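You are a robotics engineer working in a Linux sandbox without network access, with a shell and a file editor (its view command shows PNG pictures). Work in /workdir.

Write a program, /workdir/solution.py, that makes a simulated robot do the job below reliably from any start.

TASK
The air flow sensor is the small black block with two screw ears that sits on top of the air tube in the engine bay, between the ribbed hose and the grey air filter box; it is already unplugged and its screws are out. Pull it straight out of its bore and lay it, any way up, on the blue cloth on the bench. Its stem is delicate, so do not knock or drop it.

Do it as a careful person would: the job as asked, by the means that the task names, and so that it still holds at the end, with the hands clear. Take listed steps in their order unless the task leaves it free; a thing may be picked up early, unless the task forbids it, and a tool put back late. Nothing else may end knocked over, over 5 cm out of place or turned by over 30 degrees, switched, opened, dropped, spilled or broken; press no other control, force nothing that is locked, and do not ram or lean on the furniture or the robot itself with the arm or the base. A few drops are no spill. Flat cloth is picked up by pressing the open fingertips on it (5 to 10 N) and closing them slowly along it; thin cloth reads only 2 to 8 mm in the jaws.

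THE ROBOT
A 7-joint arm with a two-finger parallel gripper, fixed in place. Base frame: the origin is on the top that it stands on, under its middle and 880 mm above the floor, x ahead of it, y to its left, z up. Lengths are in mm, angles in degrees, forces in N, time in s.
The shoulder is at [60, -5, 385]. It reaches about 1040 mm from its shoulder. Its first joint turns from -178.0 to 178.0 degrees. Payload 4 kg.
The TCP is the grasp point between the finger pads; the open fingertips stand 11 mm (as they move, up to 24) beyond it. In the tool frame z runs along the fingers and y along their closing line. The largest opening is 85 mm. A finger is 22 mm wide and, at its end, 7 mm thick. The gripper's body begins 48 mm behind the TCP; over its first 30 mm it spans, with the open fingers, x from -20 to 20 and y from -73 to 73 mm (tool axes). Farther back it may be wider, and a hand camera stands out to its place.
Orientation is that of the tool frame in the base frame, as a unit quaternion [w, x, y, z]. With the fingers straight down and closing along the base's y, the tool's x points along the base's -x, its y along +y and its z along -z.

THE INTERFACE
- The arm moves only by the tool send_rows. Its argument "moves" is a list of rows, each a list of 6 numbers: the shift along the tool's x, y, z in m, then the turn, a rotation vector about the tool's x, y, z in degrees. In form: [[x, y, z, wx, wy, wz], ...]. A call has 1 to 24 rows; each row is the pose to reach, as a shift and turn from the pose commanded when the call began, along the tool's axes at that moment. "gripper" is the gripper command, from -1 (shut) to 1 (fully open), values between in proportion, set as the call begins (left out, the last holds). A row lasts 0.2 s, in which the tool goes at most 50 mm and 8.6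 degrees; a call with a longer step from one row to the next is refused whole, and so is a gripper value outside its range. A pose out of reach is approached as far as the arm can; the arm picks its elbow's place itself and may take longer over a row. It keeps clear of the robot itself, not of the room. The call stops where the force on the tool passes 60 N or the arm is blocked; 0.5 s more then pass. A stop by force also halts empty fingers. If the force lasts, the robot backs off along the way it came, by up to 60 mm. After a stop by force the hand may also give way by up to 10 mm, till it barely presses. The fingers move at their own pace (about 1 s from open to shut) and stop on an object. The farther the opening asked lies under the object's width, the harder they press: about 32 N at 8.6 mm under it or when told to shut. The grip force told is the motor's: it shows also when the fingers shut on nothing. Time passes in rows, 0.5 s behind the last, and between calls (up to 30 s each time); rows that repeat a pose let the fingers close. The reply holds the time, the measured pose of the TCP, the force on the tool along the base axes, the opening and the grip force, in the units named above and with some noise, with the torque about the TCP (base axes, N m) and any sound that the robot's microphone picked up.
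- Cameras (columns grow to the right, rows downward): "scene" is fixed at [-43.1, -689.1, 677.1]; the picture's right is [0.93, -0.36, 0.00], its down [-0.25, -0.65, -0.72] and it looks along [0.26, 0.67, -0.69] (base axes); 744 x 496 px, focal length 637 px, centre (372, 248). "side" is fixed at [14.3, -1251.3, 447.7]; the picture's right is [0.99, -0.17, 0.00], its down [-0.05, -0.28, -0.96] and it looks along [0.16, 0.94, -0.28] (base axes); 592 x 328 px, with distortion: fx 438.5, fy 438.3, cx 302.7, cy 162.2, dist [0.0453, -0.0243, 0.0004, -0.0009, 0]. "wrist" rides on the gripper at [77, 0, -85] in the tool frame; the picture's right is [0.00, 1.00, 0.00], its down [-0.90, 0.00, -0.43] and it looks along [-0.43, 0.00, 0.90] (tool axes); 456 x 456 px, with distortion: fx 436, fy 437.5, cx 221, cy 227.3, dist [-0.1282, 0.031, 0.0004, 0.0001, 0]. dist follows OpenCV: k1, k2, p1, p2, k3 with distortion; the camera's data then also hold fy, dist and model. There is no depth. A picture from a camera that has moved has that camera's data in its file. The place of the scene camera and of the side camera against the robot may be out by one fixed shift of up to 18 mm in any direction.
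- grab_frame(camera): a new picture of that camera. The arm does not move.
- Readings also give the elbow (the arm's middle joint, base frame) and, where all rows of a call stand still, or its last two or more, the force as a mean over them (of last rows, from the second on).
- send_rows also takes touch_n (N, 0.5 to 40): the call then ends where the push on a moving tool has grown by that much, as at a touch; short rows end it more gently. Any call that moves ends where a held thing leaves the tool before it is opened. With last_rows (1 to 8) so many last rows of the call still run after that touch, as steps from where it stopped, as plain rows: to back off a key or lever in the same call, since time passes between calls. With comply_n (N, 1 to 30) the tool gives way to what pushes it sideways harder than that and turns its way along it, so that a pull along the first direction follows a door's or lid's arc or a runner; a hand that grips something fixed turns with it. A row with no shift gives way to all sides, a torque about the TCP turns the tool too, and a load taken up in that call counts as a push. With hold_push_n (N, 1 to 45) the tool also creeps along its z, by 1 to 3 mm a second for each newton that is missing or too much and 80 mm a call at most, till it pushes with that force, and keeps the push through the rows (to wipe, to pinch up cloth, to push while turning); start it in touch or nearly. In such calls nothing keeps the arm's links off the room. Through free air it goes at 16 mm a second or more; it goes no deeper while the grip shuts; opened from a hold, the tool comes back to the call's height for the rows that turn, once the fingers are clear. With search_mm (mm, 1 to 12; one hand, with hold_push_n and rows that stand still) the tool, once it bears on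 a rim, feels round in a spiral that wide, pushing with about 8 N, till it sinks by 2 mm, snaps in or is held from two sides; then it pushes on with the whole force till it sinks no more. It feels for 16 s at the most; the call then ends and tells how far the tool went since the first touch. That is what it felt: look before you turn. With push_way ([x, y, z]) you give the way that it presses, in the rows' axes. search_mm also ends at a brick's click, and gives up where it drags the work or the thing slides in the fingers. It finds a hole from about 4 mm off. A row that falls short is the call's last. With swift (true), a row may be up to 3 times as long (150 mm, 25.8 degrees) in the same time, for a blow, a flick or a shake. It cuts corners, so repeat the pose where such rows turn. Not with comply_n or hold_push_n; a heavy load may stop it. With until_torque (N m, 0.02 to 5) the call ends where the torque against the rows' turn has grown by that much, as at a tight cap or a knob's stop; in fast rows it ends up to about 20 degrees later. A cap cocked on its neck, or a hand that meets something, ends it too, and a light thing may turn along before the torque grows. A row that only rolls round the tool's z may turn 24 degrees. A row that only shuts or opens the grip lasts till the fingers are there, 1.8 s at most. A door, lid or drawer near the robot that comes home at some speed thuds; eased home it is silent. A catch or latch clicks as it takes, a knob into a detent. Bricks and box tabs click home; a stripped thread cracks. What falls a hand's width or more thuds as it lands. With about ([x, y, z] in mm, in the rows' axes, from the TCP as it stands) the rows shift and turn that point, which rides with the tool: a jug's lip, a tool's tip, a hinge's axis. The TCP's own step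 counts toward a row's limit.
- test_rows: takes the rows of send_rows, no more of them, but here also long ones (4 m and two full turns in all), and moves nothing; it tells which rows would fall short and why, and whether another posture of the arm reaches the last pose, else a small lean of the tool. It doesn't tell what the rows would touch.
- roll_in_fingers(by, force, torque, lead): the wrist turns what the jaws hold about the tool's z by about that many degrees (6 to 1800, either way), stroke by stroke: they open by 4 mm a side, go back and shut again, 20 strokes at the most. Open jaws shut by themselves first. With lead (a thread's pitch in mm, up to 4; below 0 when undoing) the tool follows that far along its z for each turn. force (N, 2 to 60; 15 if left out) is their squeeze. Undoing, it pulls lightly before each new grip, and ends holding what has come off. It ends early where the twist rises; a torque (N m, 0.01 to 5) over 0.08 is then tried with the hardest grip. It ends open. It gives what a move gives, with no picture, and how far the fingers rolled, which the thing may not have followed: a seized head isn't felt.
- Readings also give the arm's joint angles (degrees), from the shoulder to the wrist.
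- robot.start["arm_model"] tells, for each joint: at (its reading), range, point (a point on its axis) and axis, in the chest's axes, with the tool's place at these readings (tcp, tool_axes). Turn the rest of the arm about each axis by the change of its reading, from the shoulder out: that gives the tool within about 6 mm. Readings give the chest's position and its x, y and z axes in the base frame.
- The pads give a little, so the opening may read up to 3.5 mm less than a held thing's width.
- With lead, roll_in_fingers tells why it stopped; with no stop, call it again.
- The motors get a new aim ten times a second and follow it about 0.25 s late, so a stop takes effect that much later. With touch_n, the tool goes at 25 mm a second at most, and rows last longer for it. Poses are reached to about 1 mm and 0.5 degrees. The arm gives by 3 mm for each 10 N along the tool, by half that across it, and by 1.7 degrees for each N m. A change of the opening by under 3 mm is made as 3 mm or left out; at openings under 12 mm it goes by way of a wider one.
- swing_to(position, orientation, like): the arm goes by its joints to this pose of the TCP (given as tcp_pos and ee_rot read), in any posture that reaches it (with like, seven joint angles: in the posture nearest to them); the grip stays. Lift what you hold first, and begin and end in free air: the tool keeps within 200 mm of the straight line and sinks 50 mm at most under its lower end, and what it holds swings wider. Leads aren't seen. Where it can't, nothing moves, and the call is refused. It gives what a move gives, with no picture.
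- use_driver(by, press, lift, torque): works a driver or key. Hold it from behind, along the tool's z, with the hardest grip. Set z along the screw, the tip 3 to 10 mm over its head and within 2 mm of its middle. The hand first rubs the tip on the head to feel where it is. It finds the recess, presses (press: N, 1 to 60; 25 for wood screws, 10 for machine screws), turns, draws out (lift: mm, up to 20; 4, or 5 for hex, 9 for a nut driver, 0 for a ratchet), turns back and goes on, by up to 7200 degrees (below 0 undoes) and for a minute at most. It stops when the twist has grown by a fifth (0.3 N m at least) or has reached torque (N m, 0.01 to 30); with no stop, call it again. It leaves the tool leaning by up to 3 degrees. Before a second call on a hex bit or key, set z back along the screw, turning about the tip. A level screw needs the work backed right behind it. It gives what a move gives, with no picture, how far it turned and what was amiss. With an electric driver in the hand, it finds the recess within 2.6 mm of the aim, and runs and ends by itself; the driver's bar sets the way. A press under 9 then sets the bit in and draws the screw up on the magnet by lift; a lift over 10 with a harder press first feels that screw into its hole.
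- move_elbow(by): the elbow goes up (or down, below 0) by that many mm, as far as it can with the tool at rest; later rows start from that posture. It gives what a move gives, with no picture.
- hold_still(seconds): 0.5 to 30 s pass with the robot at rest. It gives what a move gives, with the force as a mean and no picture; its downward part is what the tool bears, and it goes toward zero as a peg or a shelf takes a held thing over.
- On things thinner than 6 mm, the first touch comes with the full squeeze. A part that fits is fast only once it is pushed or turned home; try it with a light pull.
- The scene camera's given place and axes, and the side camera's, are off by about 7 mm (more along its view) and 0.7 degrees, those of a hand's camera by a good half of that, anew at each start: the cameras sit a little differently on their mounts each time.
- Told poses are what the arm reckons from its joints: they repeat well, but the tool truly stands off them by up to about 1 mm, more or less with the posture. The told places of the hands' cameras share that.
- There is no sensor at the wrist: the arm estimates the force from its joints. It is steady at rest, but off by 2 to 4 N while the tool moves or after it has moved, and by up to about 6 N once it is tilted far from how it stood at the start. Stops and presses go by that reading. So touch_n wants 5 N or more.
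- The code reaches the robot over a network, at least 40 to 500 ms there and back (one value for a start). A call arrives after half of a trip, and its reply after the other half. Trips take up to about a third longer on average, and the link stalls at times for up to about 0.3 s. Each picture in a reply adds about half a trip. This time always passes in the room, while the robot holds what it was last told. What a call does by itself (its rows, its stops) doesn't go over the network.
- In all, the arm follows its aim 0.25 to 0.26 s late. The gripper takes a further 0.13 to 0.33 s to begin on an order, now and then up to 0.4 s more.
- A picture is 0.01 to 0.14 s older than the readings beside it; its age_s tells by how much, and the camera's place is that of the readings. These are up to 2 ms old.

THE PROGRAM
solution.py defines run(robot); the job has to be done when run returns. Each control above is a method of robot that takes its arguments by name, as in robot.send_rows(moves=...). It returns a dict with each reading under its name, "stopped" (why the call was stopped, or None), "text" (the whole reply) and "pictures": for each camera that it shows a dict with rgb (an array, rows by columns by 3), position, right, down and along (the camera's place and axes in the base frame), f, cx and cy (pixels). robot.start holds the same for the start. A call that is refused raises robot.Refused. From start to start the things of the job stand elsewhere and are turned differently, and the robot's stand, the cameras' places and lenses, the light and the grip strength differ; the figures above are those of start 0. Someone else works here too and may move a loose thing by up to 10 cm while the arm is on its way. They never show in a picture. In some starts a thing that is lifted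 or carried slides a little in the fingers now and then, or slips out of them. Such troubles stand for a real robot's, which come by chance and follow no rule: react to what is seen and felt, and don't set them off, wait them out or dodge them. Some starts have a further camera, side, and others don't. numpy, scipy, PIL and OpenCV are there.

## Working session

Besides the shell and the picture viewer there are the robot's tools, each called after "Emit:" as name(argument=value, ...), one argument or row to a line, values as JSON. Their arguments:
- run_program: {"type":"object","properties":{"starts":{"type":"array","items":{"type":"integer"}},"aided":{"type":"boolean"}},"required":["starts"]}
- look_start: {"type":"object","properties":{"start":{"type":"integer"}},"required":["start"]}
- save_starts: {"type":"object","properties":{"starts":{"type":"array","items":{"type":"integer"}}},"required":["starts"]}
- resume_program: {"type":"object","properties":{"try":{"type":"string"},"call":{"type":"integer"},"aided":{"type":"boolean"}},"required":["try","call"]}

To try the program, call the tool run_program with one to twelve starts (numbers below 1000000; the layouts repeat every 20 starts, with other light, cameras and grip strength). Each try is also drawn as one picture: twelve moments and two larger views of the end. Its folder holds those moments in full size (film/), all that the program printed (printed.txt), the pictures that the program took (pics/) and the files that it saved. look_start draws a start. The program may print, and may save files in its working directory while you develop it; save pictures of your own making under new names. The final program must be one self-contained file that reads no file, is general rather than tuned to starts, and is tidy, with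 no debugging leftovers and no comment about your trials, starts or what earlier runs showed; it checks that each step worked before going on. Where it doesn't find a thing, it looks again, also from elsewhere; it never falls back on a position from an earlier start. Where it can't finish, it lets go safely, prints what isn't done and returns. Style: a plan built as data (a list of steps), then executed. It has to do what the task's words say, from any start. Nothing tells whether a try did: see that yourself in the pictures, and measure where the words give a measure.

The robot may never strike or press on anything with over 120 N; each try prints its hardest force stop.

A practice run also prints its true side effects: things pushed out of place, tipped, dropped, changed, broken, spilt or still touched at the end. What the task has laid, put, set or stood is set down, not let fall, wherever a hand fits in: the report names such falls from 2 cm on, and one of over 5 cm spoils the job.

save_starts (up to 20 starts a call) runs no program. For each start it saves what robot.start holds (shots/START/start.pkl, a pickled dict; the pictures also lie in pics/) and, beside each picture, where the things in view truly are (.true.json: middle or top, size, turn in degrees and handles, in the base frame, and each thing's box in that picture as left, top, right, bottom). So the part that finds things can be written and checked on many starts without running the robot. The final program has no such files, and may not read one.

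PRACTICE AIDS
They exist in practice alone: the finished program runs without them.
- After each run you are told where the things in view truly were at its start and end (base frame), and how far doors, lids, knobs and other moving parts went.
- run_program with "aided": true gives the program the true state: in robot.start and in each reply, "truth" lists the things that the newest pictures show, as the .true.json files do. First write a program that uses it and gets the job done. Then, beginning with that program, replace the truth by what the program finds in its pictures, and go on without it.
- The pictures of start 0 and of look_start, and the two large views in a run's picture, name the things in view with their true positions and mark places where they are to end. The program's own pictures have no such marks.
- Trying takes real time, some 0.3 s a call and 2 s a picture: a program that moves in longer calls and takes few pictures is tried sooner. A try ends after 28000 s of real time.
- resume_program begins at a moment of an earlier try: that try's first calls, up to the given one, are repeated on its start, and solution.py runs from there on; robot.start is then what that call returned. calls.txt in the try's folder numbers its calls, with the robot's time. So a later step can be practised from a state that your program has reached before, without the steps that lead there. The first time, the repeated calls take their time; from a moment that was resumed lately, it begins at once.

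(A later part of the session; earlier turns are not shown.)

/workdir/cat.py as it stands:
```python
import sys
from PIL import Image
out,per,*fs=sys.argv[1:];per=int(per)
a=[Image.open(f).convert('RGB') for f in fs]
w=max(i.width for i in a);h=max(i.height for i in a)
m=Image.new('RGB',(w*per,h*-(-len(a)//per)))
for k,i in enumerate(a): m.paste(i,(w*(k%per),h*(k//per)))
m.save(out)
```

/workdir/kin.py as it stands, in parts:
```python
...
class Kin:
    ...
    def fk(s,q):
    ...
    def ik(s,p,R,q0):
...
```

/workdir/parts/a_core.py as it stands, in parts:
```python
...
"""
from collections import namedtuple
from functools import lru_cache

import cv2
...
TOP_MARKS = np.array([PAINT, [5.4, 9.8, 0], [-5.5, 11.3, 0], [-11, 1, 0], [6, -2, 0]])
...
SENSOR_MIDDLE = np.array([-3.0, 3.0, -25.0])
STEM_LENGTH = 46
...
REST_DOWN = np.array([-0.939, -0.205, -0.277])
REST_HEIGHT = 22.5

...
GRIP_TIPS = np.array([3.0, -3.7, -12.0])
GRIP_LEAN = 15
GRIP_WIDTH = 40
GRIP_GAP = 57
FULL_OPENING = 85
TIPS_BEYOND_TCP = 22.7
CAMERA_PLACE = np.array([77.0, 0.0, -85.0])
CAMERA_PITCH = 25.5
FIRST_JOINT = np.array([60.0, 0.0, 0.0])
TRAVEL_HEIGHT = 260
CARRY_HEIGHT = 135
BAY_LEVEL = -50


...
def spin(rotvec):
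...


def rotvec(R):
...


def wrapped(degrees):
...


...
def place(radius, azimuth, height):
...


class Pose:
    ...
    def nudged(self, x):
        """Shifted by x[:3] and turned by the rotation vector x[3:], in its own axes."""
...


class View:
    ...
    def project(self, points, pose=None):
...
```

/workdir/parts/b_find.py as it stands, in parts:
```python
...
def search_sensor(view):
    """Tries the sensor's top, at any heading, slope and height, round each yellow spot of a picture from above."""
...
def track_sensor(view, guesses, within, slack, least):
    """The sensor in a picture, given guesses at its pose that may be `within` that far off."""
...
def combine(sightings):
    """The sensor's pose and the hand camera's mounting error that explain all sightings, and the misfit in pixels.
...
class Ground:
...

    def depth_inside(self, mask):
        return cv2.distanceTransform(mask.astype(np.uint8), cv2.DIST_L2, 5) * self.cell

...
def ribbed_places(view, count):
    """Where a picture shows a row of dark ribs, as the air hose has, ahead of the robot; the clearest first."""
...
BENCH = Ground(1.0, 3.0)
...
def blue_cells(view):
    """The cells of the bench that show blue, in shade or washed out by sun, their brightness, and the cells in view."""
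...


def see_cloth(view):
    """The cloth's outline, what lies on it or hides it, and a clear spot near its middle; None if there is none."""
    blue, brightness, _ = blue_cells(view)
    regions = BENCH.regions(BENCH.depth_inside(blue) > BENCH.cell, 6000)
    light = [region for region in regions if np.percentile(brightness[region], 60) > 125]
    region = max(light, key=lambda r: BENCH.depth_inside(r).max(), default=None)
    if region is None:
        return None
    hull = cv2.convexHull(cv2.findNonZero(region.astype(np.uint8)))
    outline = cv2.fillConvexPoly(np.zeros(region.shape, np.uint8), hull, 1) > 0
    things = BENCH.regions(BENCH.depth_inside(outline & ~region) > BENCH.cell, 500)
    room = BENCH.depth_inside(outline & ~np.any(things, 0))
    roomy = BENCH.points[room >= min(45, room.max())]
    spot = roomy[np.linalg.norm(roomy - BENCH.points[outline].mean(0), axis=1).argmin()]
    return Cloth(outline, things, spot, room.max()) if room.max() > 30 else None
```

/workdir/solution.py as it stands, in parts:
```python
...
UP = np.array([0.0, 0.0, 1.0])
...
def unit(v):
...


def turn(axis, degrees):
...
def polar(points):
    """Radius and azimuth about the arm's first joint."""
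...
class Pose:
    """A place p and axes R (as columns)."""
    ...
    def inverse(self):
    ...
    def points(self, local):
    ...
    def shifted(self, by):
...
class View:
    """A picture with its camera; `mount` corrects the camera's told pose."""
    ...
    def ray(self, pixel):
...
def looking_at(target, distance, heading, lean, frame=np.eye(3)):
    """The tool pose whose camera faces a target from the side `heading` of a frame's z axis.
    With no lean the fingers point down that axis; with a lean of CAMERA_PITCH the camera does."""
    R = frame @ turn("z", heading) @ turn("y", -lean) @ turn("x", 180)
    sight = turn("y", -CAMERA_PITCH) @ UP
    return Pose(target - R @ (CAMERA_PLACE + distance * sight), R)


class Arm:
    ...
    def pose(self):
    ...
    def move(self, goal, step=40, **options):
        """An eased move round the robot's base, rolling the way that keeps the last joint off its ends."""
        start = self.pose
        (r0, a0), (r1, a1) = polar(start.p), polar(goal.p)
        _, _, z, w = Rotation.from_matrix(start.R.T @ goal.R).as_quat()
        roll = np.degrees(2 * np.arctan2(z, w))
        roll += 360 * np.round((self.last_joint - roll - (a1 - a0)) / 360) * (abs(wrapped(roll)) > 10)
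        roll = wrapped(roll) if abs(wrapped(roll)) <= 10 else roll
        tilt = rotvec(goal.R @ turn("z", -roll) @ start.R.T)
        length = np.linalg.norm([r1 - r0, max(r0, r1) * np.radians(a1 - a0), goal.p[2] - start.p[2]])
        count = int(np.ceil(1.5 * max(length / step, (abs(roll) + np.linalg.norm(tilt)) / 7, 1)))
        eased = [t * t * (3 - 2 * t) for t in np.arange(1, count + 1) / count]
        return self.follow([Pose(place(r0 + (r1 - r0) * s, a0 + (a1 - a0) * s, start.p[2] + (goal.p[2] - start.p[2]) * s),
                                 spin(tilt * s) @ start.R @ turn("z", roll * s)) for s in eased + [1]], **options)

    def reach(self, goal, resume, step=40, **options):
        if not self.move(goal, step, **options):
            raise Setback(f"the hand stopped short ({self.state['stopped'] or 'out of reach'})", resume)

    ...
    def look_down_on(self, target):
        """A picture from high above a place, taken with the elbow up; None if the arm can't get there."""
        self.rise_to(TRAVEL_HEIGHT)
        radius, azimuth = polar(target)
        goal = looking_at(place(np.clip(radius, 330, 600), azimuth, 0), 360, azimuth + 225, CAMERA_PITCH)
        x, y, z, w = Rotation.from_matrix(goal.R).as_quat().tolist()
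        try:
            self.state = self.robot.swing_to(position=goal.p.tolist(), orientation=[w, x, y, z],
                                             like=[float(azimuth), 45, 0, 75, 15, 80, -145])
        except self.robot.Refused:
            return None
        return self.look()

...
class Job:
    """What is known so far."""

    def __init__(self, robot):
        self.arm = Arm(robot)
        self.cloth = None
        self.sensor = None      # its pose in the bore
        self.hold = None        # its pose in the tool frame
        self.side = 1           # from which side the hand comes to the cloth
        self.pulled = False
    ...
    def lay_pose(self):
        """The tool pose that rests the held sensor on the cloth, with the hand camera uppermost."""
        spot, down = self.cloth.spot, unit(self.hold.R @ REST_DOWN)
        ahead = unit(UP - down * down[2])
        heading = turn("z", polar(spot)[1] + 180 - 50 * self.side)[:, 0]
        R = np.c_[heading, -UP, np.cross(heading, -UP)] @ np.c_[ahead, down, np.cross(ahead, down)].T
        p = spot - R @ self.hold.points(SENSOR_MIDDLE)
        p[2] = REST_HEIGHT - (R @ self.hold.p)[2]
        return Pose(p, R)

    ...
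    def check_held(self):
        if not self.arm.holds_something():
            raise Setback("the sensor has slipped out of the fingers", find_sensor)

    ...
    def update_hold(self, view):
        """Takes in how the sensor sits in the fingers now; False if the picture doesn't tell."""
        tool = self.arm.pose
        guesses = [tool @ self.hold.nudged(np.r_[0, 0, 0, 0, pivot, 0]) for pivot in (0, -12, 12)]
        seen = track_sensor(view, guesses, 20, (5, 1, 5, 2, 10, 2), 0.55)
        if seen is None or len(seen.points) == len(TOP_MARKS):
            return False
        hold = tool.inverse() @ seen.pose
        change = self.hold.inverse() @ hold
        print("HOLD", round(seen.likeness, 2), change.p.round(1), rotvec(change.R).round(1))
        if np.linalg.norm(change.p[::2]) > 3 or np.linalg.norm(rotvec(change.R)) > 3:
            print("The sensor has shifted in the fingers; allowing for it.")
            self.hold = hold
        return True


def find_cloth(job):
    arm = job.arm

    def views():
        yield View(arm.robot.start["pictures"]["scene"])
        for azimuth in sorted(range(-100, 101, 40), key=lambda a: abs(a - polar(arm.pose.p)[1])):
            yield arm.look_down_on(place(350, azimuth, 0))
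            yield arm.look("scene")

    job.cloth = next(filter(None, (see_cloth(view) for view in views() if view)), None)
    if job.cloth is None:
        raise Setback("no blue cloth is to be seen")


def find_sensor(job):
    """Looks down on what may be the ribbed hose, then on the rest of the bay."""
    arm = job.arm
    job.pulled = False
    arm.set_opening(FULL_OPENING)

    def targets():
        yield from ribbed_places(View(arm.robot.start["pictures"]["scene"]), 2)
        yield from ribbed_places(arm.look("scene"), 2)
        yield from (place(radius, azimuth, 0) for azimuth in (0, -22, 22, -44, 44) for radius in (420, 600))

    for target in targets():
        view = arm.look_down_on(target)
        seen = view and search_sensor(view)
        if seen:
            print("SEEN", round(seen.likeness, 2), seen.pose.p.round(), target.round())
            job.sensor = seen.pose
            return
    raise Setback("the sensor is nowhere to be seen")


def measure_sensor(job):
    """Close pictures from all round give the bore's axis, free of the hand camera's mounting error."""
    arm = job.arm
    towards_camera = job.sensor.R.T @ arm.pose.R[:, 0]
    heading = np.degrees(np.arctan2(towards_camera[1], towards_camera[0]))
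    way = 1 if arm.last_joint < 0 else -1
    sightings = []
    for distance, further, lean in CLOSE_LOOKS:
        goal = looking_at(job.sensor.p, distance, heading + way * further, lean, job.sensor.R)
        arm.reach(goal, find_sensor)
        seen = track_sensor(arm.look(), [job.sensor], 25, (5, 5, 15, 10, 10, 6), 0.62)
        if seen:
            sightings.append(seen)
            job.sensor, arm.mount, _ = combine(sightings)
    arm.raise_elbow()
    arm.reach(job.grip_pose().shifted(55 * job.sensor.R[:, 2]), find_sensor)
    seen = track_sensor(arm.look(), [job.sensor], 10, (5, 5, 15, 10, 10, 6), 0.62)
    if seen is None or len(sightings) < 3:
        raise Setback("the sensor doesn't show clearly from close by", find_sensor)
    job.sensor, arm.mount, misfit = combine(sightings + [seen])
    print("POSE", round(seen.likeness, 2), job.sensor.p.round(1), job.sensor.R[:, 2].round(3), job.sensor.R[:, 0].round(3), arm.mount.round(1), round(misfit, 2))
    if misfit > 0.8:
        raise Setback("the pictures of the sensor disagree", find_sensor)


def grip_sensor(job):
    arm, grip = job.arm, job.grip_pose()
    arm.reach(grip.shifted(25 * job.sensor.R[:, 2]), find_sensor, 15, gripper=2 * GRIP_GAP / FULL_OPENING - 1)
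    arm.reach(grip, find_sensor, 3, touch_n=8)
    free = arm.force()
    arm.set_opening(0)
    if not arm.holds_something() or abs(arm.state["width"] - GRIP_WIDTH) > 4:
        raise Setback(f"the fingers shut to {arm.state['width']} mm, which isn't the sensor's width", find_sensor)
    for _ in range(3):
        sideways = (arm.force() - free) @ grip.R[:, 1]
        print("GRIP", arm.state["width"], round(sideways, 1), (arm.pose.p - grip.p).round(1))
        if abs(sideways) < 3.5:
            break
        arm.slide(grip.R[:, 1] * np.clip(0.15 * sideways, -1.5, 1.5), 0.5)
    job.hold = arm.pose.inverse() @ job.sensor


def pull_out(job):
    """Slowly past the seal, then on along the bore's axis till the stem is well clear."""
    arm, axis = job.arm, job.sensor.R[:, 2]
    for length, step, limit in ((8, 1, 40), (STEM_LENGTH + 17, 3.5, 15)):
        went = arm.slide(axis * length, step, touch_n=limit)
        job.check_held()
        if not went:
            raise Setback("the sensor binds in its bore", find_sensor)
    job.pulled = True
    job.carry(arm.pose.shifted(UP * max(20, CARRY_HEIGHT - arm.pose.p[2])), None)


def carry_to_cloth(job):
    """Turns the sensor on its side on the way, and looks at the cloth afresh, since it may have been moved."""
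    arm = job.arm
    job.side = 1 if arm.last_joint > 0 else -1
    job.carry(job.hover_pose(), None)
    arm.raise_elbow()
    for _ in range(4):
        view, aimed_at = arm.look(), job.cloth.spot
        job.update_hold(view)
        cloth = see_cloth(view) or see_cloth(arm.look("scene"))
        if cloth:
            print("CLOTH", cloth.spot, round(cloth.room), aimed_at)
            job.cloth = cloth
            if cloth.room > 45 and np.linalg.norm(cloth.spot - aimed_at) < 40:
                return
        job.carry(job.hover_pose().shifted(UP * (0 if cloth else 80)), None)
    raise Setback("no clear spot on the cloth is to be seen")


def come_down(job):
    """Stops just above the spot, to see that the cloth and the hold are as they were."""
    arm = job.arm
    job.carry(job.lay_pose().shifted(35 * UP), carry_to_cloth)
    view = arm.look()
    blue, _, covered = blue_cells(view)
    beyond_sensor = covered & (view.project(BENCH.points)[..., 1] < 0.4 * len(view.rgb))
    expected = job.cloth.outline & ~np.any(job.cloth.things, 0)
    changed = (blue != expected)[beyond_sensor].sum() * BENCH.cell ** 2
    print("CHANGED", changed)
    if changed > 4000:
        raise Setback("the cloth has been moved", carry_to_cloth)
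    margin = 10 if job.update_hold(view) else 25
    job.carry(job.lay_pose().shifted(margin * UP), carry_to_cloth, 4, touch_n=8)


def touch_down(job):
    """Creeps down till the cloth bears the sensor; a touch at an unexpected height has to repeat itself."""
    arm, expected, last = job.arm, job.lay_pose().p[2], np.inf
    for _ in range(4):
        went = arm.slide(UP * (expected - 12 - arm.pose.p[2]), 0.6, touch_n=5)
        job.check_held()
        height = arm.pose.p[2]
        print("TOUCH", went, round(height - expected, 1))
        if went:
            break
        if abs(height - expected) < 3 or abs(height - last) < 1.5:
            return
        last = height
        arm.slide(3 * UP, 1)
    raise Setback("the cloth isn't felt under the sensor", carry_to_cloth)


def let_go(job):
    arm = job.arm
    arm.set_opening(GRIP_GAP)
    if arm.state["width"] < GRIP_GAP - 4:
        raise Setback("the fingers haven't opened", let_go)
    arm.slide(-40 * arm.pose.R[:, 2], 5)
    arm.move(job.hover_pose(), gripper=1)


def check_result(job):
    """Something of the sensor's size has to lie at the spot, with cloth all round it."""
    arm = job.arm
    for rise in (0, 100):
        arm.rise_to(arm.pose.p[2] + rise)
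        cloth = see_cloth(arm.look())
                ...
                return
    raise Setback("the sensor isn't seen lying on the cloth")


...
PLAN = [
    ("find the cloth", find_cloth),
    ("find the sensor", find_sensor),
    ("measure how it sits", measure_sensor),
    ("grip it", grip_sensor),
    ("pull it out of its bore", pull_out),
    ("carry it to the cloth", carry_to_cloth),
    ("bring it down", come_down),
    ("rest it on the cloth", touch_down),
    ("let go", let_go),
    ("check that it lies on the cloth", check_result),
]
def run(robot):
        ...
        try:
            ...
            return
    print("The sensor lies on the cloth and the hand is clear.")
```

```bash
cd /workdir && cat kin.py; python3 -c "
import pickle
st=pickle.load(open('shots/0/start.pkl','rb'));print(st['arm_model']);print(st.keys())
import numpy as np
for s in range(20):
    st=pickle.load(open(f'shots/{s}/start.pkl','rb'));print(s,st['chest position'],st['tcp_pos'],st['joint angles'])
"; ls runs/010_start65; head -c 600 runs/010_start65/pics/000_wrist.json
```

```text
from dev_head import *
from scipy.optimize import least_squares
class Kin:
    def __init__(s,st):
        m=st['arm_model'];s.at=np.array(m['at']);s.lim=np.array(m['range']);s.pt=np.array(m['point']);s.ax=np.array(m['axis']);s.tcp=np.array(m['tcp']);s.T=np.array(m['tool_axes']).T
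        s.c=np.array(st['chest position'])
    def fk(s,q):
        R=np.eye(3);t=np.zeros(3);J=[]
        M=Rot.from_rotvec(s.ax*(q-s.at)[:,None],degrees=True).as_matrix()
        for p,m in zip(s.pt,M):
            J.append(R@p+t+s.c);t=t+R@(p-m@p);R=R@m
        return R@s.tcp+t+s.c,R@s.T,np.array(J)
    def ik(s,p,R,q0):
        def f(q):
            a,b,J=s.fk(q)
            return np.r_[a-p,Rot.from_matrix(b@R.T).as_rotvec()*300,q[2]*.01,np.maximum(0,20-np.minimum(q-s.lim[:,0],s.lim[:,1]-q))*.1]
        r=least_squares(f,np.clip(q0,s.lim[:,0]+1,s.lim[:,1]-1),bounds=s.lim.T)
        return r.x,np.abs(r.fun[:6]).max()
if __name__=='__main__':
    for i in range(20):
        st=pickle.load(open(f'shots/{i}/start.pkl','rb'));print(i,st['joint angles'],st['elbow'],st['chest position'],st['arm_model']['point'][1])
    k=Kin(st)
    p,R=grasp(5,-12,15)
    for q0 in ([-20,60,0,90,0,30,140],[-20,60,0,90,0,30,-140],[-20,60,0,90,160,-30,0],[-20,60,0,90,-160,-30,0]):
        q,e=k.ik(p,R,np.array(q0,float));print(q,round(e,2),k.fk(q)[2][3])
    for az in range(-60,181,30):
        R=E('z',az-180)@E('y',57)@DOWN;p=np.array([40,-260,25])
        print(az,R[:,2])
        for q0 in ([-90,40,0,110,0,70,140],[-90,40,0,110,0,70,-140]):
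            q,e=k.ik(p,R,np.array(q0,float));print('   ',q,round(e,2),k.fk(q)[2][[3,5]].ravel())
{'at': [4.74, 44.35, 39.93, 78.05, -28.96, 67.91, -142.02], 'range': [[-175.0, 175.0], [-126.0, 126.0], [-175.0, 175.0], [2.0, 145.0], [-175.0, 175.0], [-117.0, 117.0], [-175.0, 175.0]], 'point': [[60.0, 0.0, -128.3], [60.4, -5.4, 0.0], [207.5, 0.4, 150.5], [356.6, 17.7, 298.1], [511.4, -95.9, 216.8], [588.9, -156.1, 176.9], [589.0, -156.0, 9.5]], 'axis': [[0.0, 0.0, 1.0], [-0.0826, 0.9966, 0.0], [-0.6966, -0.0577, -0.7151], [0.3941, 0.8021, -0.4486], [-0.7308, 0.5695, 0.3763], [0.6147, 0.7888, -0.0001], [0.0002, -0.0001, 1.0]], 'slides': [False, False, False, False, False, False, False], 'tcp': [588.9, -155.9, -132.6], 'tool_axes': [[-1.0, -0.0008, 0.0003], [-0.0008, 1.0, 0.0001], [-0.0002, 0.0001, -1.0]]}
dict_keys(['stopped', 'text', 'time_s', 'tcp_pos', 'ee_rot', 'ft_force', 'ft_torque', 'width', 'grip_force', 'joint angles', 'elbow', 'chest position', 'chest axes', 'pictures', 'arm_model'])
0 [0.0, -0.2, 384.8] [589.1, -155.9, 252.1] [4.7, 44.3, 39.9, 78.1, -29.0, 67.9, -142.0]
1 [0.1, 0.0, 384.9] [76.0, -538.2, 209.8] [-86.0, 41.7, 4.2, 83.2, -3.4, 55.2, -88.9]
2 [0.1, 0.1, 384.7] [64.0, -552.3, 216.6] [-75.8, 44.2, 25.1, 80.1, -19.9, 60.1, -75.4]
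3 [0.2, 0.1, 384.7] [463.8, 10.9, 201.7] [-34.1, 41.6, -54.3, 110.1, 43.3, 51.6, 137.5]
4 [-0.1, 0.0, 384.8] [321.7, -469.8, 248.0] [-59.2, 38.9, 3.3, 80.6, -2.3, 60.6, -117.2]
5 [-0.1, 0.1, 384.7] [353.3, -386.0, 248.1] [-50.0, 32.7, 4.5, 92.5, -2.9, 54.9, -124.5]
6 [0.1, 0.1, 385.1] [240.2, -388.2, 186.5] [-62.3, 32.7, 4.2, 107.8, -3.6, 39.6, -111.4]
7 [0.0, -0.0, 384.8] [543.8, 6.7, 291.5] [-35.9, 49.0, -70.6, 87.4, 46.8, 77.3, 140.8]
8 [0.1, -0.1, 384.7] [213.3, -477.0, 243.0] [-69.7, 35.0, 4.1, 89.3, -2.7, 55.9, -105.3]
9 [-0.1, 0.1, 384.7] [396.1, -254.0, 291.9] [-23.6, 22.4, 18.7, 101.9, -8.4, 57.0, -134.5]
10 [-0.1, 0.0, 384.7] [595.3, -195.8, 195.0] [-1.5, 50.0, 36.0, 77.1, -30.5, 62.6, -138.3]
11 [0.1, -0.0, 384.7] [399.4, -352.7, 220.3] [-42.9, 35.6, 5.3, 93.3, -3.9, 51.4, -130.4]
12 [0.0, 0.1, 384.9] [97.0, -526.0, 231.4] [-81.2, 38.8, 8.3, 84.5, -6.2, 57.1, -89.0]
13 [0.0, 0.2, 384.7] [277.5, -313.0, 196.9] [-52.7, 27.3, 3.7, 116.0, -2.8, 36.7, -121.8]
14 [0.1, 0.1, 384.7] [376.1, -315.1, 226.7] [-41.0, 30.5, 5.9, 101.8, -4.1, 48.0, -131.1]
15 [-0.2, -0.0, 384.9] [542.7, -36.4, 276.3] [24.9, 36.4, 47.9, 91.6, -29.1, 65.1, -150.0]
16 [-0.2, -0.0, 384.9] [146.1, -538.3, 193.9] [-79.0, 43.7, 3.5, 82.4, -3.0, 53.9, -96.7]
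17 [0.1, -0.1, 384.7] [429.9, -361.1, 228.5] [-41.4, 37.8, 5.0, 86.9, -3.7, 55.4, -132.5]
18 [-0.1, -0.1, 384.8] [536.0, -145.3, 291.7] [10.1, 36.3, 45.6, 87.2, -27.2, 68.0, -139.8]
19 [-0.0, -0.2, 384.9] [250.0, -410.6, 231.3] [-63.1, 30.6, 3.3, 100.4, -2.2, 49.0, -112.7]
calls.txt
film
film.png
pics
printed.txt
solution.py
{"position": [458.3, -89.4, 373.6], "right": [-0.0027, 1.0, -0.0002], "down": [0.9026, 0.0024, 0.4304], "along": [0.4304, 0.0009, -0.9026], "f": 436.0, "cx": 221.0, "cy": 227.3, "fy": 437.5, "dist": [-0.1282, 0.031, 0.0004, 0.0001, 0], "model": "radial", "age_s": 0.036}
```

```bash
cd /workdir && cat > t7.py <<'E'
import pickle,numpy as np
from kin import Kin
import solution as S
np.set_printoptions(precision=0,suppress=True,linewidth=200)
st=pickle.load(open('shots/0/start.pkl','rb'));k=Kin(st)
R=S.turn("y", S.GRIP_LEAN) @ S.turn("x", 180)
hold=S.Pose(S.GRIP_TIPS - S.TIPS_BEYOND_TCP * R[:, 2], R).inverse()
def lay(spot,off):
    down=S.unit(hold.R@S.REST_DOWN);UP=S.UP
    ahead=S.unit(UP-down*down[2]);heading=S.turn('z',S.polar(spot)[1]+180-off)[:,0]
    R=np.c_[heading,-UP,np.cross(heading,-UP)]@np.c_[ahead,down,np.cross(ahead,down)].T
    p=spot-R@hold.points(S.SENSOR_MIDDLE);p[2]=S.REST_HEIGHT-(R@hold.p)[2]
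    return S.Pose(p,R)
for d in [(0,0),(0,-100),(0,60),(100,0),(-100,0),(70,-70),(-70,-70)]:
    spot=np.array([40.+d[0],-260+d[1],1]);print(spot)
    for off in (50,65,80,95):
        L=lay(spot,off);H=L.shifted(-220*L.R[:,2])
        q,e=k.ik(L.p,L.R,np.array([-120,70,0,90,0,90,140.]));q2,e2=k.ik(H.p,H.R,q)
        print('  ',off,q,round(e,1),'wrist z',round(k.fk(q)[2][5][2]),q2,round(e2,1))
E
python3 t7.py
```

```text
[  40. -260.    1.]
   50 [-123.   76.   -5.   85.  -17.   75.  155.] 0.0 wrist z 191 [-133.   81.  -21.   40.   -1.  116.  140.] 0.0
   65 [-132.   75.   -5.   93.  -23.   68.  155.] 0.0 wrist z 191 [-147.   76.  -24.   56.   -3.  104.  136.] 0.0
   80 [-143.   74.   -9.  101.  -28.   59.  155.] 0.0 wrist z 191 [-148.   68.    0.   72.  -22.   96.  149.] 0.0
   95 [-156.   75.  -14.  110.  -31.   48.  156.] 0.0 wrist z 191 [-156.   63.    7.   87.  -29.   89.  156.] 0.0
[  40. -360.    1.]
   50 [-115.   82.   -0.   63.  -24.   92.  150.] 0.0 wrist z 191 [-128.   85.  -29.   26.    1.  117.  133.] 27.0
   65 [-122.   79.    0.   73.  -31.   83.  150.] 0.0 wrist z 191 [-137.   87.  -35.   28.    1.  117.  126.] 5.0
   80 [-128.   76.   -0.   85.  -39.   73.  152.] 0.0 wrist z 191 [-150.   79.  -28.   51.   -8.  101.  126.] 0.0
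   95 [-138.   74.   -5.   97.  -46.   61.  155.] 0.0 wrist z 191 [-150.   67.    0.   74.  -33.   91.  143.] 0.0
[  40. -200.    1.]
   50 [-131.   75.   -8.   96.  -11.   66.  155.] 0.0 wrist z 191 [-138.   74.  -17.   59.   -2.  105.  145.] 0.0
   65 [-141.   74.   -9.  102.  -16.   60.  155.] 0.0 wrist z 191 [-148.   70.  -11.   69.   -9.   98.  148.] 0.0
   80 [-153.   75.  -12.  109.  -20.   52.  155.] 0.0 wrist z 191 [-154.   65.    0.   80.  -18.   92.  154.] 0.0
   95 [-164.   75.  -12.  116.  -27.   44.  160.] 0.0 wrist z 191 [-162.   62.    8.   92.  -25.   87.  161.] 0.0
[ 140. -260.    1.]
   50 [-101.   76.   -4.   83.  -18.   77.  155.] 0.0 wrist z 191 [-111.   83.  -24.   37.    0.  117.  138.] 1.7
   65 [-109.   75.   -4.   91.  -24.   70.  155.] 0.0 wrist z 191 [-124.   77.  -25.   53.   -3.  105.  135.] 0.0
   80 [-120.   74.   -8.   99.  -29.   61.  155.] 0.0 wrist z 191 [-126.   69.   -1.   70.  -23.   97.  148.] 0.0
   95 [-133.   75.  -14.  109.  -32.   49.  155.] 0.0 wrist z 191 [-137.   64.    0.   85.  -26.   87.  151.] 0.0
[ -60. -260.    1.]
   50 [-141.   77.   -2.   80.  -20.   80.  155.] 0.0 wrist z 191 [-153.   83.  -25.   35.    1.  117.  137.] 6.1
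   65 [-149.   75.   -3.   88.  -26.   72.  155.] 0.0 wrist z 191 [-159.   76.   -8.   50.  -16.  109.  142.] 0.0
   80 [-158.   74.   -4.   97.  -34.   64.  157.] 0.0 wrist z 191 [-160.   70.   15.   68.  -34.  103.  155.] 0.0
   95 [-165.   74.   -3.  107.  -44.   57.  164.] 0.0 wrist z 191 [-164.   66.   24.   84.  -41.   97.  164.] 0.0
[ 110. -330.    1.]
   50 [-104.   80.   -0.   70.  -23.   87.  153.] 0.0 wrist z 191 [-117.   85.  -28.   29.    1.  117.  135.] 21.5
   65 [-111.   77.   -0.   79.  -30.   79.  153.] 0.0 wrist z 191 [-127.   85.  -30.   33.   -2.  116.  129.] 0.0
   80 [-118.   75.   -0.   90.  -38.   71.  155.] 0.0 wrist z 191 [-138.   75.  -21.   58.  -12.   99.  132.] 0.0
   95 [-131.   74.   -9.  101.  -41.   57.  155.] 0.0 wrist z 191 [-140.   66.    0.   78.  -31.   90.  146.] 0.0
[ -30. -330.    1.]
   50 [-128.   80.   -0.   67.  -23.   89.  152.] 0.0 wrist z 191 [-141.   85.  -28.   28.    1.  117.  134.] 21.0
   65 [-135.   78.   -0.   77.  -30.   80.  152.] 0.0 wrist z 191 [-151.   86.  -33.   30.    1.  117.  127.] 0.7
   80 [-141.   75.   -0.   88.  -39.   72.  154.] 0.0 wrist z 191 [-157.   74.   -9.   56.  -21.  101.  137.] 0.0
   95 [-153.   74.   -8.  100.  -43.   58.  155.] 0.0 wrist z 191 [-155.   67.   15.   77.  -40.   96.  153.] 0.0
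```

```bash
cd /workdir && python3 cat.py pics/m1.png 2 shots/0/pics/000_scene.png shots/0/pics/000_side.png runs/010_start44/film/$(ls runs/010_start44/film | tail -3 | head -1) runs/010_start65/film/$(ls runs/010_start65/film | tail -3| head -1); ls runs/010_start44/film
```

```text
00_0s.png
01_5s.png
02_12s.png
03_18s.png
04_24s.png
05_29s.png
06_36s.png
07_41s.png
08_47s.png
09_54s.png
10_59s.png
11_63s.png
```

View /workdir/pics/m1.png

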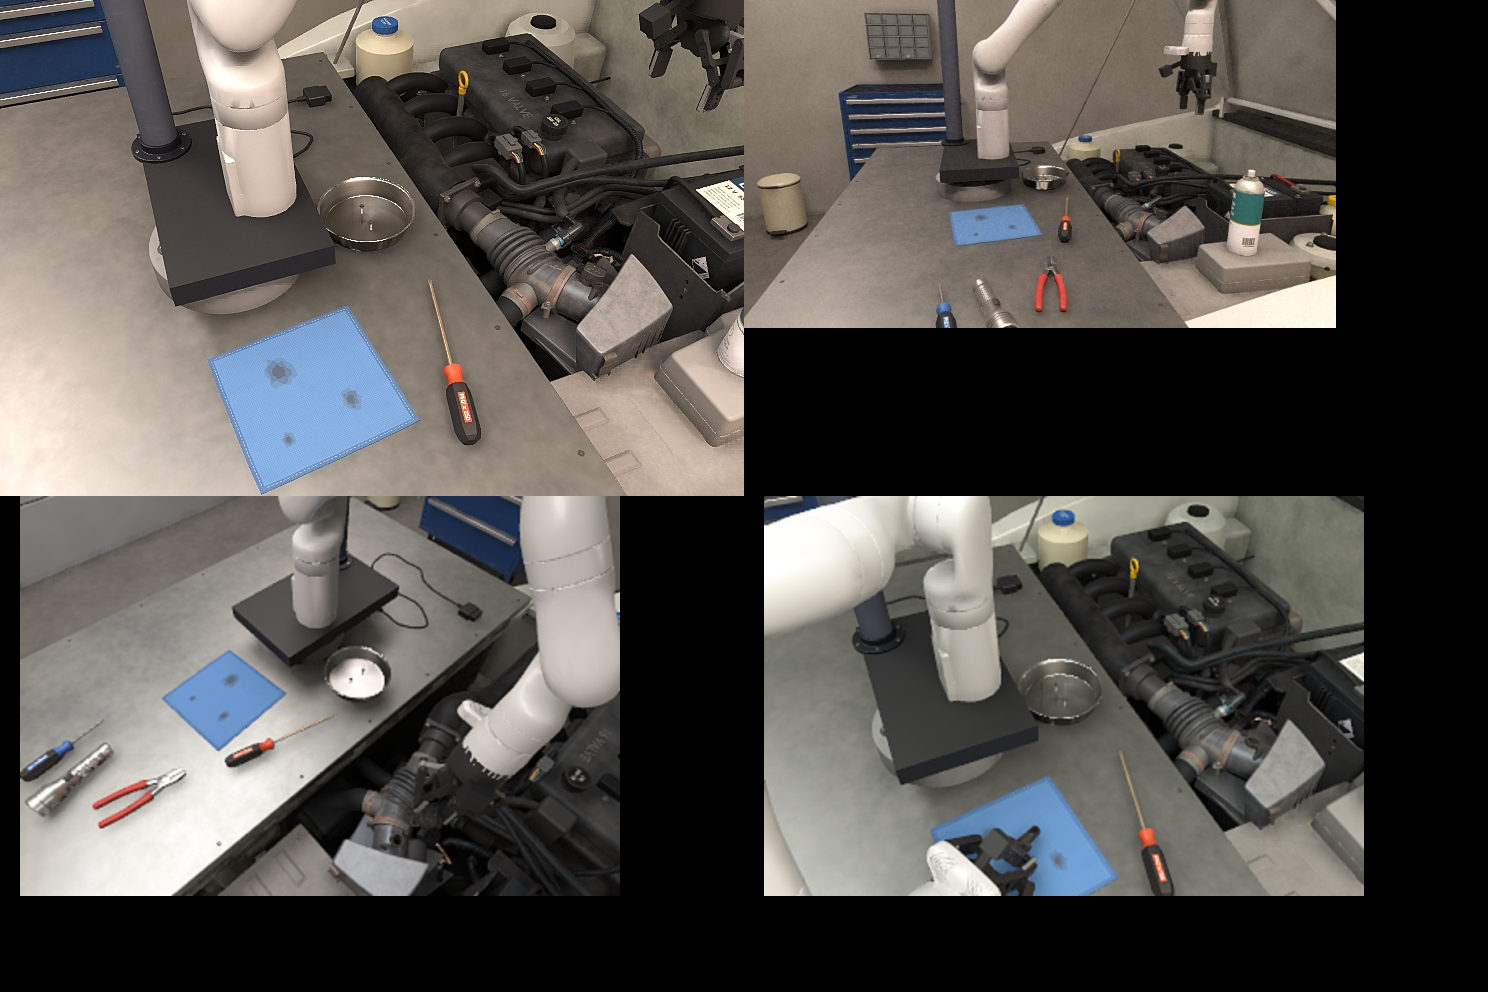

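```bash
cd /workdir && python3 -c "
import pickle,numpy as np
from solution import *
st=pickle.load(open('shots/0/start.pkl','rb'))
def tri(obs):
    A=0;b=0
    for c,px in obs:
        v=View(st['pictures'][c]);r=v.ray(px);M=np.eye(3)-np.outer(r,r);A=A+M;b=b+M@v.pose.p
    return np.linalg.solve(A,b)
p=tri([('scene',(161,146)),('side',(210,141))]);print(p,polar(p))
print(tri([('scene',(174,291)),('side',(195,171))]),tri([('scene',(334,249)),('side',(275,169))]))
"
```

```text
[-48.80011399 207.21423109  99.17361148] (np.float64(234.04102710751602), np.float64(117.70221316965822))
[ -78.31023407 -106.27910066   93.96122943] [133.83888892 -98.97293704  85.66620182]
```

```bash
cd /workdir && cp parts/c_job.py parts/c_job_v1.py && cat > parts/c_job.py <<'E'
# ---------------------------------------------------------------- the arm

class Setback(Exception):
    """A step didn't work."""


class Slipped(Setback):
    """The sensor has left the fingers."""


def looking_at(target, distance, heading, lean, frame=np.eye(3)):
    """The tool pose whose camera faces a target from the side `heading` of a frame's z axis.
    With no lean the fingers point down that axis; with a lean of CAMERA_PITCH the camera does."""
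    R = frame @ turn("z", heading) @ turn("y", -lean) @ turn("x", 180)
    sight = turn("y", -CAMERA_PITCH) @ UP
    return Pose(target - R @ (CAMERA_PLACE + distance * sight), R)


def opening(width):
    return 2 * width / FULL_OPENING - 1


class Arm:
    def __init__(self, robot):
        self.robot, self.state, self.mount = robot, robot.start, np.zeros(6)

    @property
    def pose(self):
        w, x, y, z = self.state["ee_rot"]
        return Pose(self.state["tcp_pos"], Rotation.from_quat([x, y, z, w]).as_matrix())

    @property
    def last_joint(self):
        return self.state["joint angles"][6]

    def look(self, camera="wrist"):
        picture = self.robot.grab_frame(camera=camera)["pictures"][camera]
        return View(picture, self.mount) if camera == "wrist" else View(picture)

    def follow(self, poses, **options):
        """Runs through tool poses, one a row; False if it was stopped or fell short."""
        for first in range(0, len(poses), 24):
            here = self.pose.inverse()
            steps = [here @ pose for pose in poses[first:first + 24]]
            rows = [np.r_[step.p / 1000, rotvec(step.R)].tolist() for step in steps]
            self.state = self.robot.send_rows(moves=rows, **options)
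            miss = (here @ self.pose).inverse() @ steps[-1]
            if self.state["stopped"] or np.linalg.norm(miss.p) > 8 or np.linalg.norm(rotvec(miss.R)) > 1.5:
                return False
        return True

    def slide(self, by, step, **options):
        """A straight move at an even pace, `step` a row."""
        start, count = self.pose, int(np.ceil(np.linalg.norm(by) / step))
        return self.follow([start.shifted(by * i / count) for i in range(1, count + 1)], **options)

    def move(self, goal, step=40, **options):
        """An eased move round the robot's base, rolling the way that keeps the last joint off its ends."""
        start = self.pose
        first, last = (np.array([*polar(pose.p), pose.p[2]]) for pose in (start, goal))
        outward, around, upward = last - first
        _, _, z, w = Rotation.from_matrix(start.R.T @ goal.R).as_quat()
        roll = wrapped(np.degrees(2 * np.arctan2(z, w)))
        if abs(roll) > 10:
            roll += 360 * round((self.last_joint - roll - around) / 360)
        tilt = rotvec(goal.R @ turn("z", -roll) @ start.R.T)
        length = np.linalg.norm([outward, max(first[0], last[0]) * np.radians(around), upward])
        count = int(np.ceil(1.5 * max(length / step, (abs(roll) + np.linalg.norm(tilt)) / 7, 1)))
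        shares = [t * t * (3 - 2 * t) for t in np.arange(1, count + 1) / count] + [1]
        return self.follow([Pose(place(*(first + (last - first) * s)), spin(tilt * s) @ start.R @ turn("z", roll * s))
                            for s in shares], **options)

    def reach(self, goal, step=40, **options):
        if not self.move(goal, step, **options):
            raise Setback(f"the hand stopped short ({self.state['stopped'] or 'out of reach'})")

    def rise_to(self, height):
        if self.pose.p[2] < height - 3:
            self.move(self.pose.shifted(UP * (height - self.pose.p[2])), 30)

    def look_down_on(self, target):
        """A picture from high above a place, taken with the elbow up; None if the arm can't get there."""
        self.rise_to(TRAVEL_HEIGHT)
        radius, azimuth = polar(target)
        goal = looking_at(place(np.clip(radius, 330, 600), azimuth, 0), 360, azimuth + 225, CAMERA_PITCH)
        x, y, z, w = Rotation.from_matrix(goal.R).as_quat().tolist()
        try:
            self.state = self.robot.swing_to(position=goal.p.tolist(), orientation=[w, x, y, z],
                                             like=[float(azimuth), *ELBOW_UP])
        except self.robot.Refused:
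            return None
        return self.look()

    def raise_elbow(self):
        with suppress(self.robot.Refused):
            self.state = self.robot.move_elbow(by=250)

    def set_opening(self, width):
        self.follow([self.pose] * 3, gripper=opening(width))

    def force(self):
        self.state = self.robot.hold_still(seconds=0.5)
        return np.array(self.state["ft_force"])

    def holds_something(self):
        return self.state["grip_force"] > 10 and self.state["width"] > 8


# ---------------------------------------------------------------- the job

class Job:
    """What is known so far."""

    def __init__(self, robot):
        self.arm = Arm(robot)
        self.cloth = None
        self.sensor = None      # its pose in the bore
        self.hold = None        # its pose in the tool frame, while the fingers bear it
        self.side = 1           # from which side the hand comes to the cloth

    def grip_pose(self):
        R = turn("y", GRIP_LEAN) @ turn("x", 180)
        return self.sensor @ Pose(GRIP_TIPS - TIPS_BEYOND_TCP * R[:, 2], R)

    def lay_pose(self):
        """The tool pose that rests the held sensor on the cloth, with the hand camera uppermost."""
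        spot, down = self.cloth.spot, unit(self.hold.R @ REST_DOWN)
        ahead = unit(UP - down * down[2])
        heading = turn("z", polar(spot)[1] + LAY_HEADING * self.side)[:, 0]
        R = np.c_[heading, -UP, np.cross(heading, -UP)] @ np.c_[ahead, down, np.cross(ahead, down)].T
        p = spot - R @ self.hold.points(SENSOR_MIDDLE)
        p[2] = REST_HEIGHT - (R @ self.hold.p)[2]
        return Pose(p, R)

    def hover_pose(self):
        """Behind and above the lay pose, where the hand camera sees the cloth past the sensor."""
        lay = self.lay_pose()
        return lay.shifted(-HOVER_DISTANCE * lay.R[:, 2])

    def check_held(self):
        if not self.arm.holds_something():
            self.hold = None
            raise Slipped("the sensor has slipped out of the fingers")

    def carry(self, goal, step=30, **options):
        try:
            self.arm.reach(goal, step, **options)
        finally:
            self.check_held()

    def update_hold(self, view):
        """Takes in how the sensor sits in the fingers now; False if the picture doesn't tell."""
        tool = self.arm.pose
        guesses = [tool @ self.hold.nudged(np.r_[0, 0, 0, 0, pivot, 0]) for pivot in (0, -12, 12)]
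        seen = track_sensor(view, guesses, 20, (5, 1, 5, 2, 10, 2), 0.55)
        if seen is None or len(seen.points) == len(TOP_MARKS):
            return False
        hold = tool.inverse() @ seen.pose
        change = self.hold.inverse() @ hold
        if np.linalg.norm(change.p[::2]) > 3.5 or np.linalg.norm(rotvec(change.R)) > 3:
            print("The sensor has shifted in the fingers; allowing for it.")
            self.hold = hold
        return True

    def clear_hand(self):
        """Takes the hand off a sensor that sits in its bore, and up out of the way."""
        arm = self.arm
        if self.sensor and np.linalg.norm(arm.pose.p - self.sensor.p) < 50:
            if arm.holds_something():
                arm.set_opening(GRIP_GAP)
            arm.slide(50 * self.sensor.R[:, 2], 5)
        arm.rise_to(TRAVEL_HEIGHT)
        if arm.state["width"] < FULL_OPENING - 3:
            arm.set_opening(FULL_OPENING)


def find_cloth(job):
    arm = job.arm

    def views():
        yield View(arm.robot.start["pictures"]["scene"])
        for azimuth in sorted(range(-100, 101, 40), key=lambda a: abs(a - polar(arm.pose.p)[1])):
            yield arm.look_down_on(place(350, azimuth, 0))
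            yield arm.look("scene")

    job.cloth = next(filter(None, (see_cloth(view) for view in views() if view)), None)
    if job.cloth is None:
        raise Setback("no blue cloth is to be seen")


def find_sensor(job):
    """Looks down on where it was last seen, on what may be the ribbed hose, then on the rest of the bay."""
    arm = job.arm
    job.clear_hand()

    def targets():
        if job.sensor:
            yield job.sensor.p
        yield from ribbed_places(View(arm.robot.start["pictures"]["scene"]), 2)
        yield from ribbed_places(arm.look("scene"), 2)
        yield from (place(radius, azimuth, 0) for azimuth in (0, -22, 22, -44, 44) for radius in (420, 600))

    for target in targets():
        view = arm.look_down_on(target)
        seen = view and search_sensor(view)
        if seen:
            job.sensor = seen.pose
            return
    raise Setback("the sensor is nowhere to be seen")


def measure_sensor(job):
    """Close pictures from all round give the bore's axis, free of the hand camera's mounting error."""
    arm, sightings = job.arm, []
    towards_camera = job.sensor.R.T @ arm.pose.R[:, 0]
    heading = np.degrees(np.arctan2(towards_camera[1], towards_camera[0]))
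    way = 1 if arm.last_joint < 0 else -1
    for distance, further, lean in CLOSE_LOOKS:
        arm.reach(looking_at(job.sensor.p, distance, heading + way * further, lean, job.sensor.R))
        seen = track_sensor(arm.look(), [job.sensor], 25, (5, 5, 15, 10, 10, 6), 0.62)
        if seen:
            sightings.append(seen)
            job.sensor, arm.mount, _ = combine(sightings)
    if len(sightings) < 3:
        raise Setback("the sensor doesn't show clearly from close by")
    arm.raise_elbow()
    arm.reach(job.grip_pose().shifted(55 * job.sensor.R[:, 2]))
    seen = track_sensor(arm.look(), [job.sensor], 10, (5, 5, 15, 10, 10, 6), 0.62)
    if seen is None:
        raise Setback("the sensor doesn't show before the fingers")
    job.sensor, arm.mount, misfit = combine(sightings + [seen])
    if misfit > 0.8:
        raise Setback("the pictures of the sensor disagree")


def grip_sensor(job):
    """Shuts the fingers on the head, then gives way sideways till they don't load the stem."""
    arm, grip = job.arm, job.grip_pose()
    arm.reach(grip.shifted(25 * job.sensor.R[:, 2]), 15, gripper=opening(GRIP_GAP))
    arm.reach(grip, 3, touch_n=8)
    free = arm.force()
    arm.set_opening(0)
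    if not arm.holds_something() or abs(arm.state["width"] - GRIP_WIDTH) > 4:
        raise Setback(f"the fingers shut to {arm.state['width']} mm, which isn't the sensor's width")
    for _ in range(3):
        sideways = (arm.force() - free) @ grip.R[:, 1]
        if abs(sideways) < 3.5:
            break
        arm.slide(grip.R[:, 1] * np.clip(0.15 * sideways, -1.5, 1.5), 0.5)


def pull_out(job):
    """Slowly past the seal, then on along the bore's axis till the stem is well clear; if it binds, it is put back."""
    arm, seated = job.arm, job.arm.pose
    for length, step, limit in PULLS:
        went = arm.slide(job.sensor.R[:, 2] * length, step, touch_n=limit)
        job.check_held()
        if not went:
            arm.slide(seated.p - arm.pose.p, 1.5, touch_n=10)
            raise Setback("the sensor binds in its bore")
    job.hold = seated.inverse() @ job.sensor
    job.side = 1 if arm.last_joint > 0 else -1


def lift_clear(job):
    job.carry(job.arm.pose.shifted(UP * max(20, CARRY_HEIGHT - job.arm.pose.p[2])))


def carry_to_cloth(job):
    """Turns the sensor on its side on the way, and looks at the cloth afresh, since it may have been moved."""
    arm, rise = job.arm, 0
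    for _ in range(4):
        job.carry(job.hover_pose().shifted(rise * UP))
        arm.raise_elbow()
        view, aimed_at = arm.look(), job.cloth.spot
        job.update_hold(view)
        cloth = see_cloth(view) or see_cloth(arm.look("scene"))
        job.cloth, rise = cloth or job.cloth, 0 if cloth else rise + 50
        if cloth and cloth.room >= CLEAR_RADIUS and np.linalg.norm(cloth.spot - aimed_at) < 40:
            return
    raise Setback("no clear spot on the cloth is to be seen")


def come_down(job):
    """Stops just above the spot, to see that the cloth and the hold are as they were."""
    job.carry(job.lay_pose().shifted(35 * UP))
    view = job.arm.look()
    blue, _, covered = blue_cells(view)
    beyond_sensor = covered & (view.project(BENCH.points)[..., 1] < 0.4 * len(view.rgb))
    expected = job.cloth.outline & ~np.any(job.cloth.things, 0)
    if BENCH.area((blue != expected) & beyond_sensor) > 4000:
        raise Setback("the cloth has been moved")
    if job.update_hold(view):
        job.carry(job.lay_pose().shifted(10 * UP), 4, touch_n=8)


def touch_down(job):
    """Creeps down till the cloth bears the sensor; a touch at an unexpected height has to repeat itself."""
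    arm, expected, last = job.arm, job.lay_pose().p[2], np.inf
    for _ in range(4):
        went = arm.slide(UP * (expected - 12 - arm.pose.p[2]), 0.6, touch_n=5)
        job.check_held()
        height = arm.pose.p[2]
        if went:
            break
        if abs(height - expected) < 3 or abs(height - last) < 1.5:
            return
        last = height
        arm.slide(3 * UP, 1)
    raise Setback("the cloth isn't felt under the sensor")


def let_go(job):
    arm = job.arm
    arm.set_opening(max(GRIP_GAP, min(arm.state["width"] + 15, FULL_OPENING)))
    if arm.holds_something():
        raise Setback("the fingers haven't opened")
    job.hold = None
    arm.slide(-40 * arm.pose.R[:, 2], 5)
    arm.move(arm.pose.shifted((40 - HOVER_DISTANCE) * arm.pose.R[:, 2]), gripper=1)


def check_result(job):
    """Something of the sensor's size has to lie near the spot, with cloth all round it."""
    arm = job.arm
    for rise in (0, 100):
        arm.rise_to(arm.pose.p[2] + rise)
        cloth = see_cloth(arm.look())
        for thing in cloth.things if cloth else []:
            near = np.linalg.norm(BENCH.points[thing].mean(0) - job.cloth.spot) < 60
            if near and 1200 < BENCH.area(thing) < 6000 and BENCH.depth_inside(cloth.outline)[thing].min() > 8:
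                return
    raise Setback("the sensor isn't seen lying on the cloth")


def leave_safely(job):
    """A sensor that the fingers bear is set down on the bench by touch before they open."""
    arm = job.arm
    if job.hold:
        arm.move(job.lay_pose().shifted(35 * UP), 15, touch_n=8)
        arm.slide(-arm.pose.p[2] * UP, 1, touch_n=6)
        let_go(job)
    job.clear_hand()


# ---------------------------------------------------------------- the plan

# Distance, turn round the sensor and lean of each close picture.
CLOSE_LOOKS = [(210, 0, 25), (170, 15, 0), (180, 110, 0), (185, 185, 28), (170, 240, 0)]
# Length, pace and greatest force of each part of the pull.
PULLS = [(8, 1, 40), (STEM_LENGTH + 17, 3.5, 15)]
MOST_SETBACKS = 6

Step = namedtuple("Step", "name action retry_from")
PLAN = [
    Step("find the cloth", find_cloth, None),
    Step("find the sensor", find_sensor, None),
    Step("measure how it sits", measure_sensor, find_sensor),
    Step("grip it", grip_sensor, find_sensor),
    Step("pull it out of its bore", pull_out, find_sensor),
    Step("lift it clear", lift_clear, lift_clear),
    Step("carry it to the cloth", carry_to_cloth, lift_clear),
    Step("bring it down", come_down, carry_to_cloth),
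    Step("rest it on the cloth", touch_down, carry_to_cloth),
    Step("let go", let_go, let_go),
    Step("check that it lies on the cloth", check_result, None),
]


def run(robot):
    job, index, setbacks = Job(robot), 0, 0
    while index < len(PLAN):
        step = PLAN[index]
        try:
            step.action(job)
            index += 1
        except (Setback, robot.Refused) as trouble:
            print(f"Could not {step.name}: {trouble}.")
            setbacks += 1
            retry_from = find_sensor if isinstance(trouble, Slipped) else step.retry_from
            if retry_from is None or setbacks > MOST_SETBACKS:
                with suppress(Setback, robot.Refused):
                    leave_safely(job)
                print("Not done:", "; ".join(left.name for left in PLAN[index:]) + ".")
                return
            index = [each.action for each in PLAN].index(retry_from)
    print("The sensor lies on the cloth and the hand is clear.")
E
python3 - <<'E'
s=open('parts/a_core.py').read()
s=s.replace("from collections import namedtuple\n","from collections import namedtuple\nfrom contextlib import suppress\n")
s=s.replace("REST_HEIGHT = 22.5","REST_HEIGHT = 24.3")
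s=s.replace("""TRAVEL_HEIGHT = 260
CARRY_HEIGHT = 135
BAY_LEVEL = -50
""","""ELBOW_UP = [45, 0, 75, 15, 80, -145]    # joints 2 to 7 for looking down

BAY_LEVEL = -50
TRAVEL_HEIGHT = 260
CARRY_HEIGHT = 135
HOVER_DISTANCE = 220
LAY_HEADING = 105       # of the fingers, from the line that runs out from the base to the cloth
CLEAR_RADIUS = 45       # of cloth round the place where the sensor is laid
""")
open('parts/a_core.py','w').write(s)
s=open('parts/b_find.py').read()
s=s.replace("room >= min(45, room.max())","room >= min(CLEAR_RADIUS, room.max())")
s=s.replace('''    def depth_inside(self, mask):''','''    def area(self, mask):
        return mask.sum() * self.cell ** 2

    def depth_inside(self, mask):''')
open('parts/b_find.py','w').write(s)
E
cat > build.sh <<'E'
cat parts/a_core.py parts/b_find.py parts/c_job.py > solution.py && python3 -c "import solution"
E
sh build.sh
```

```text
(no output)
```

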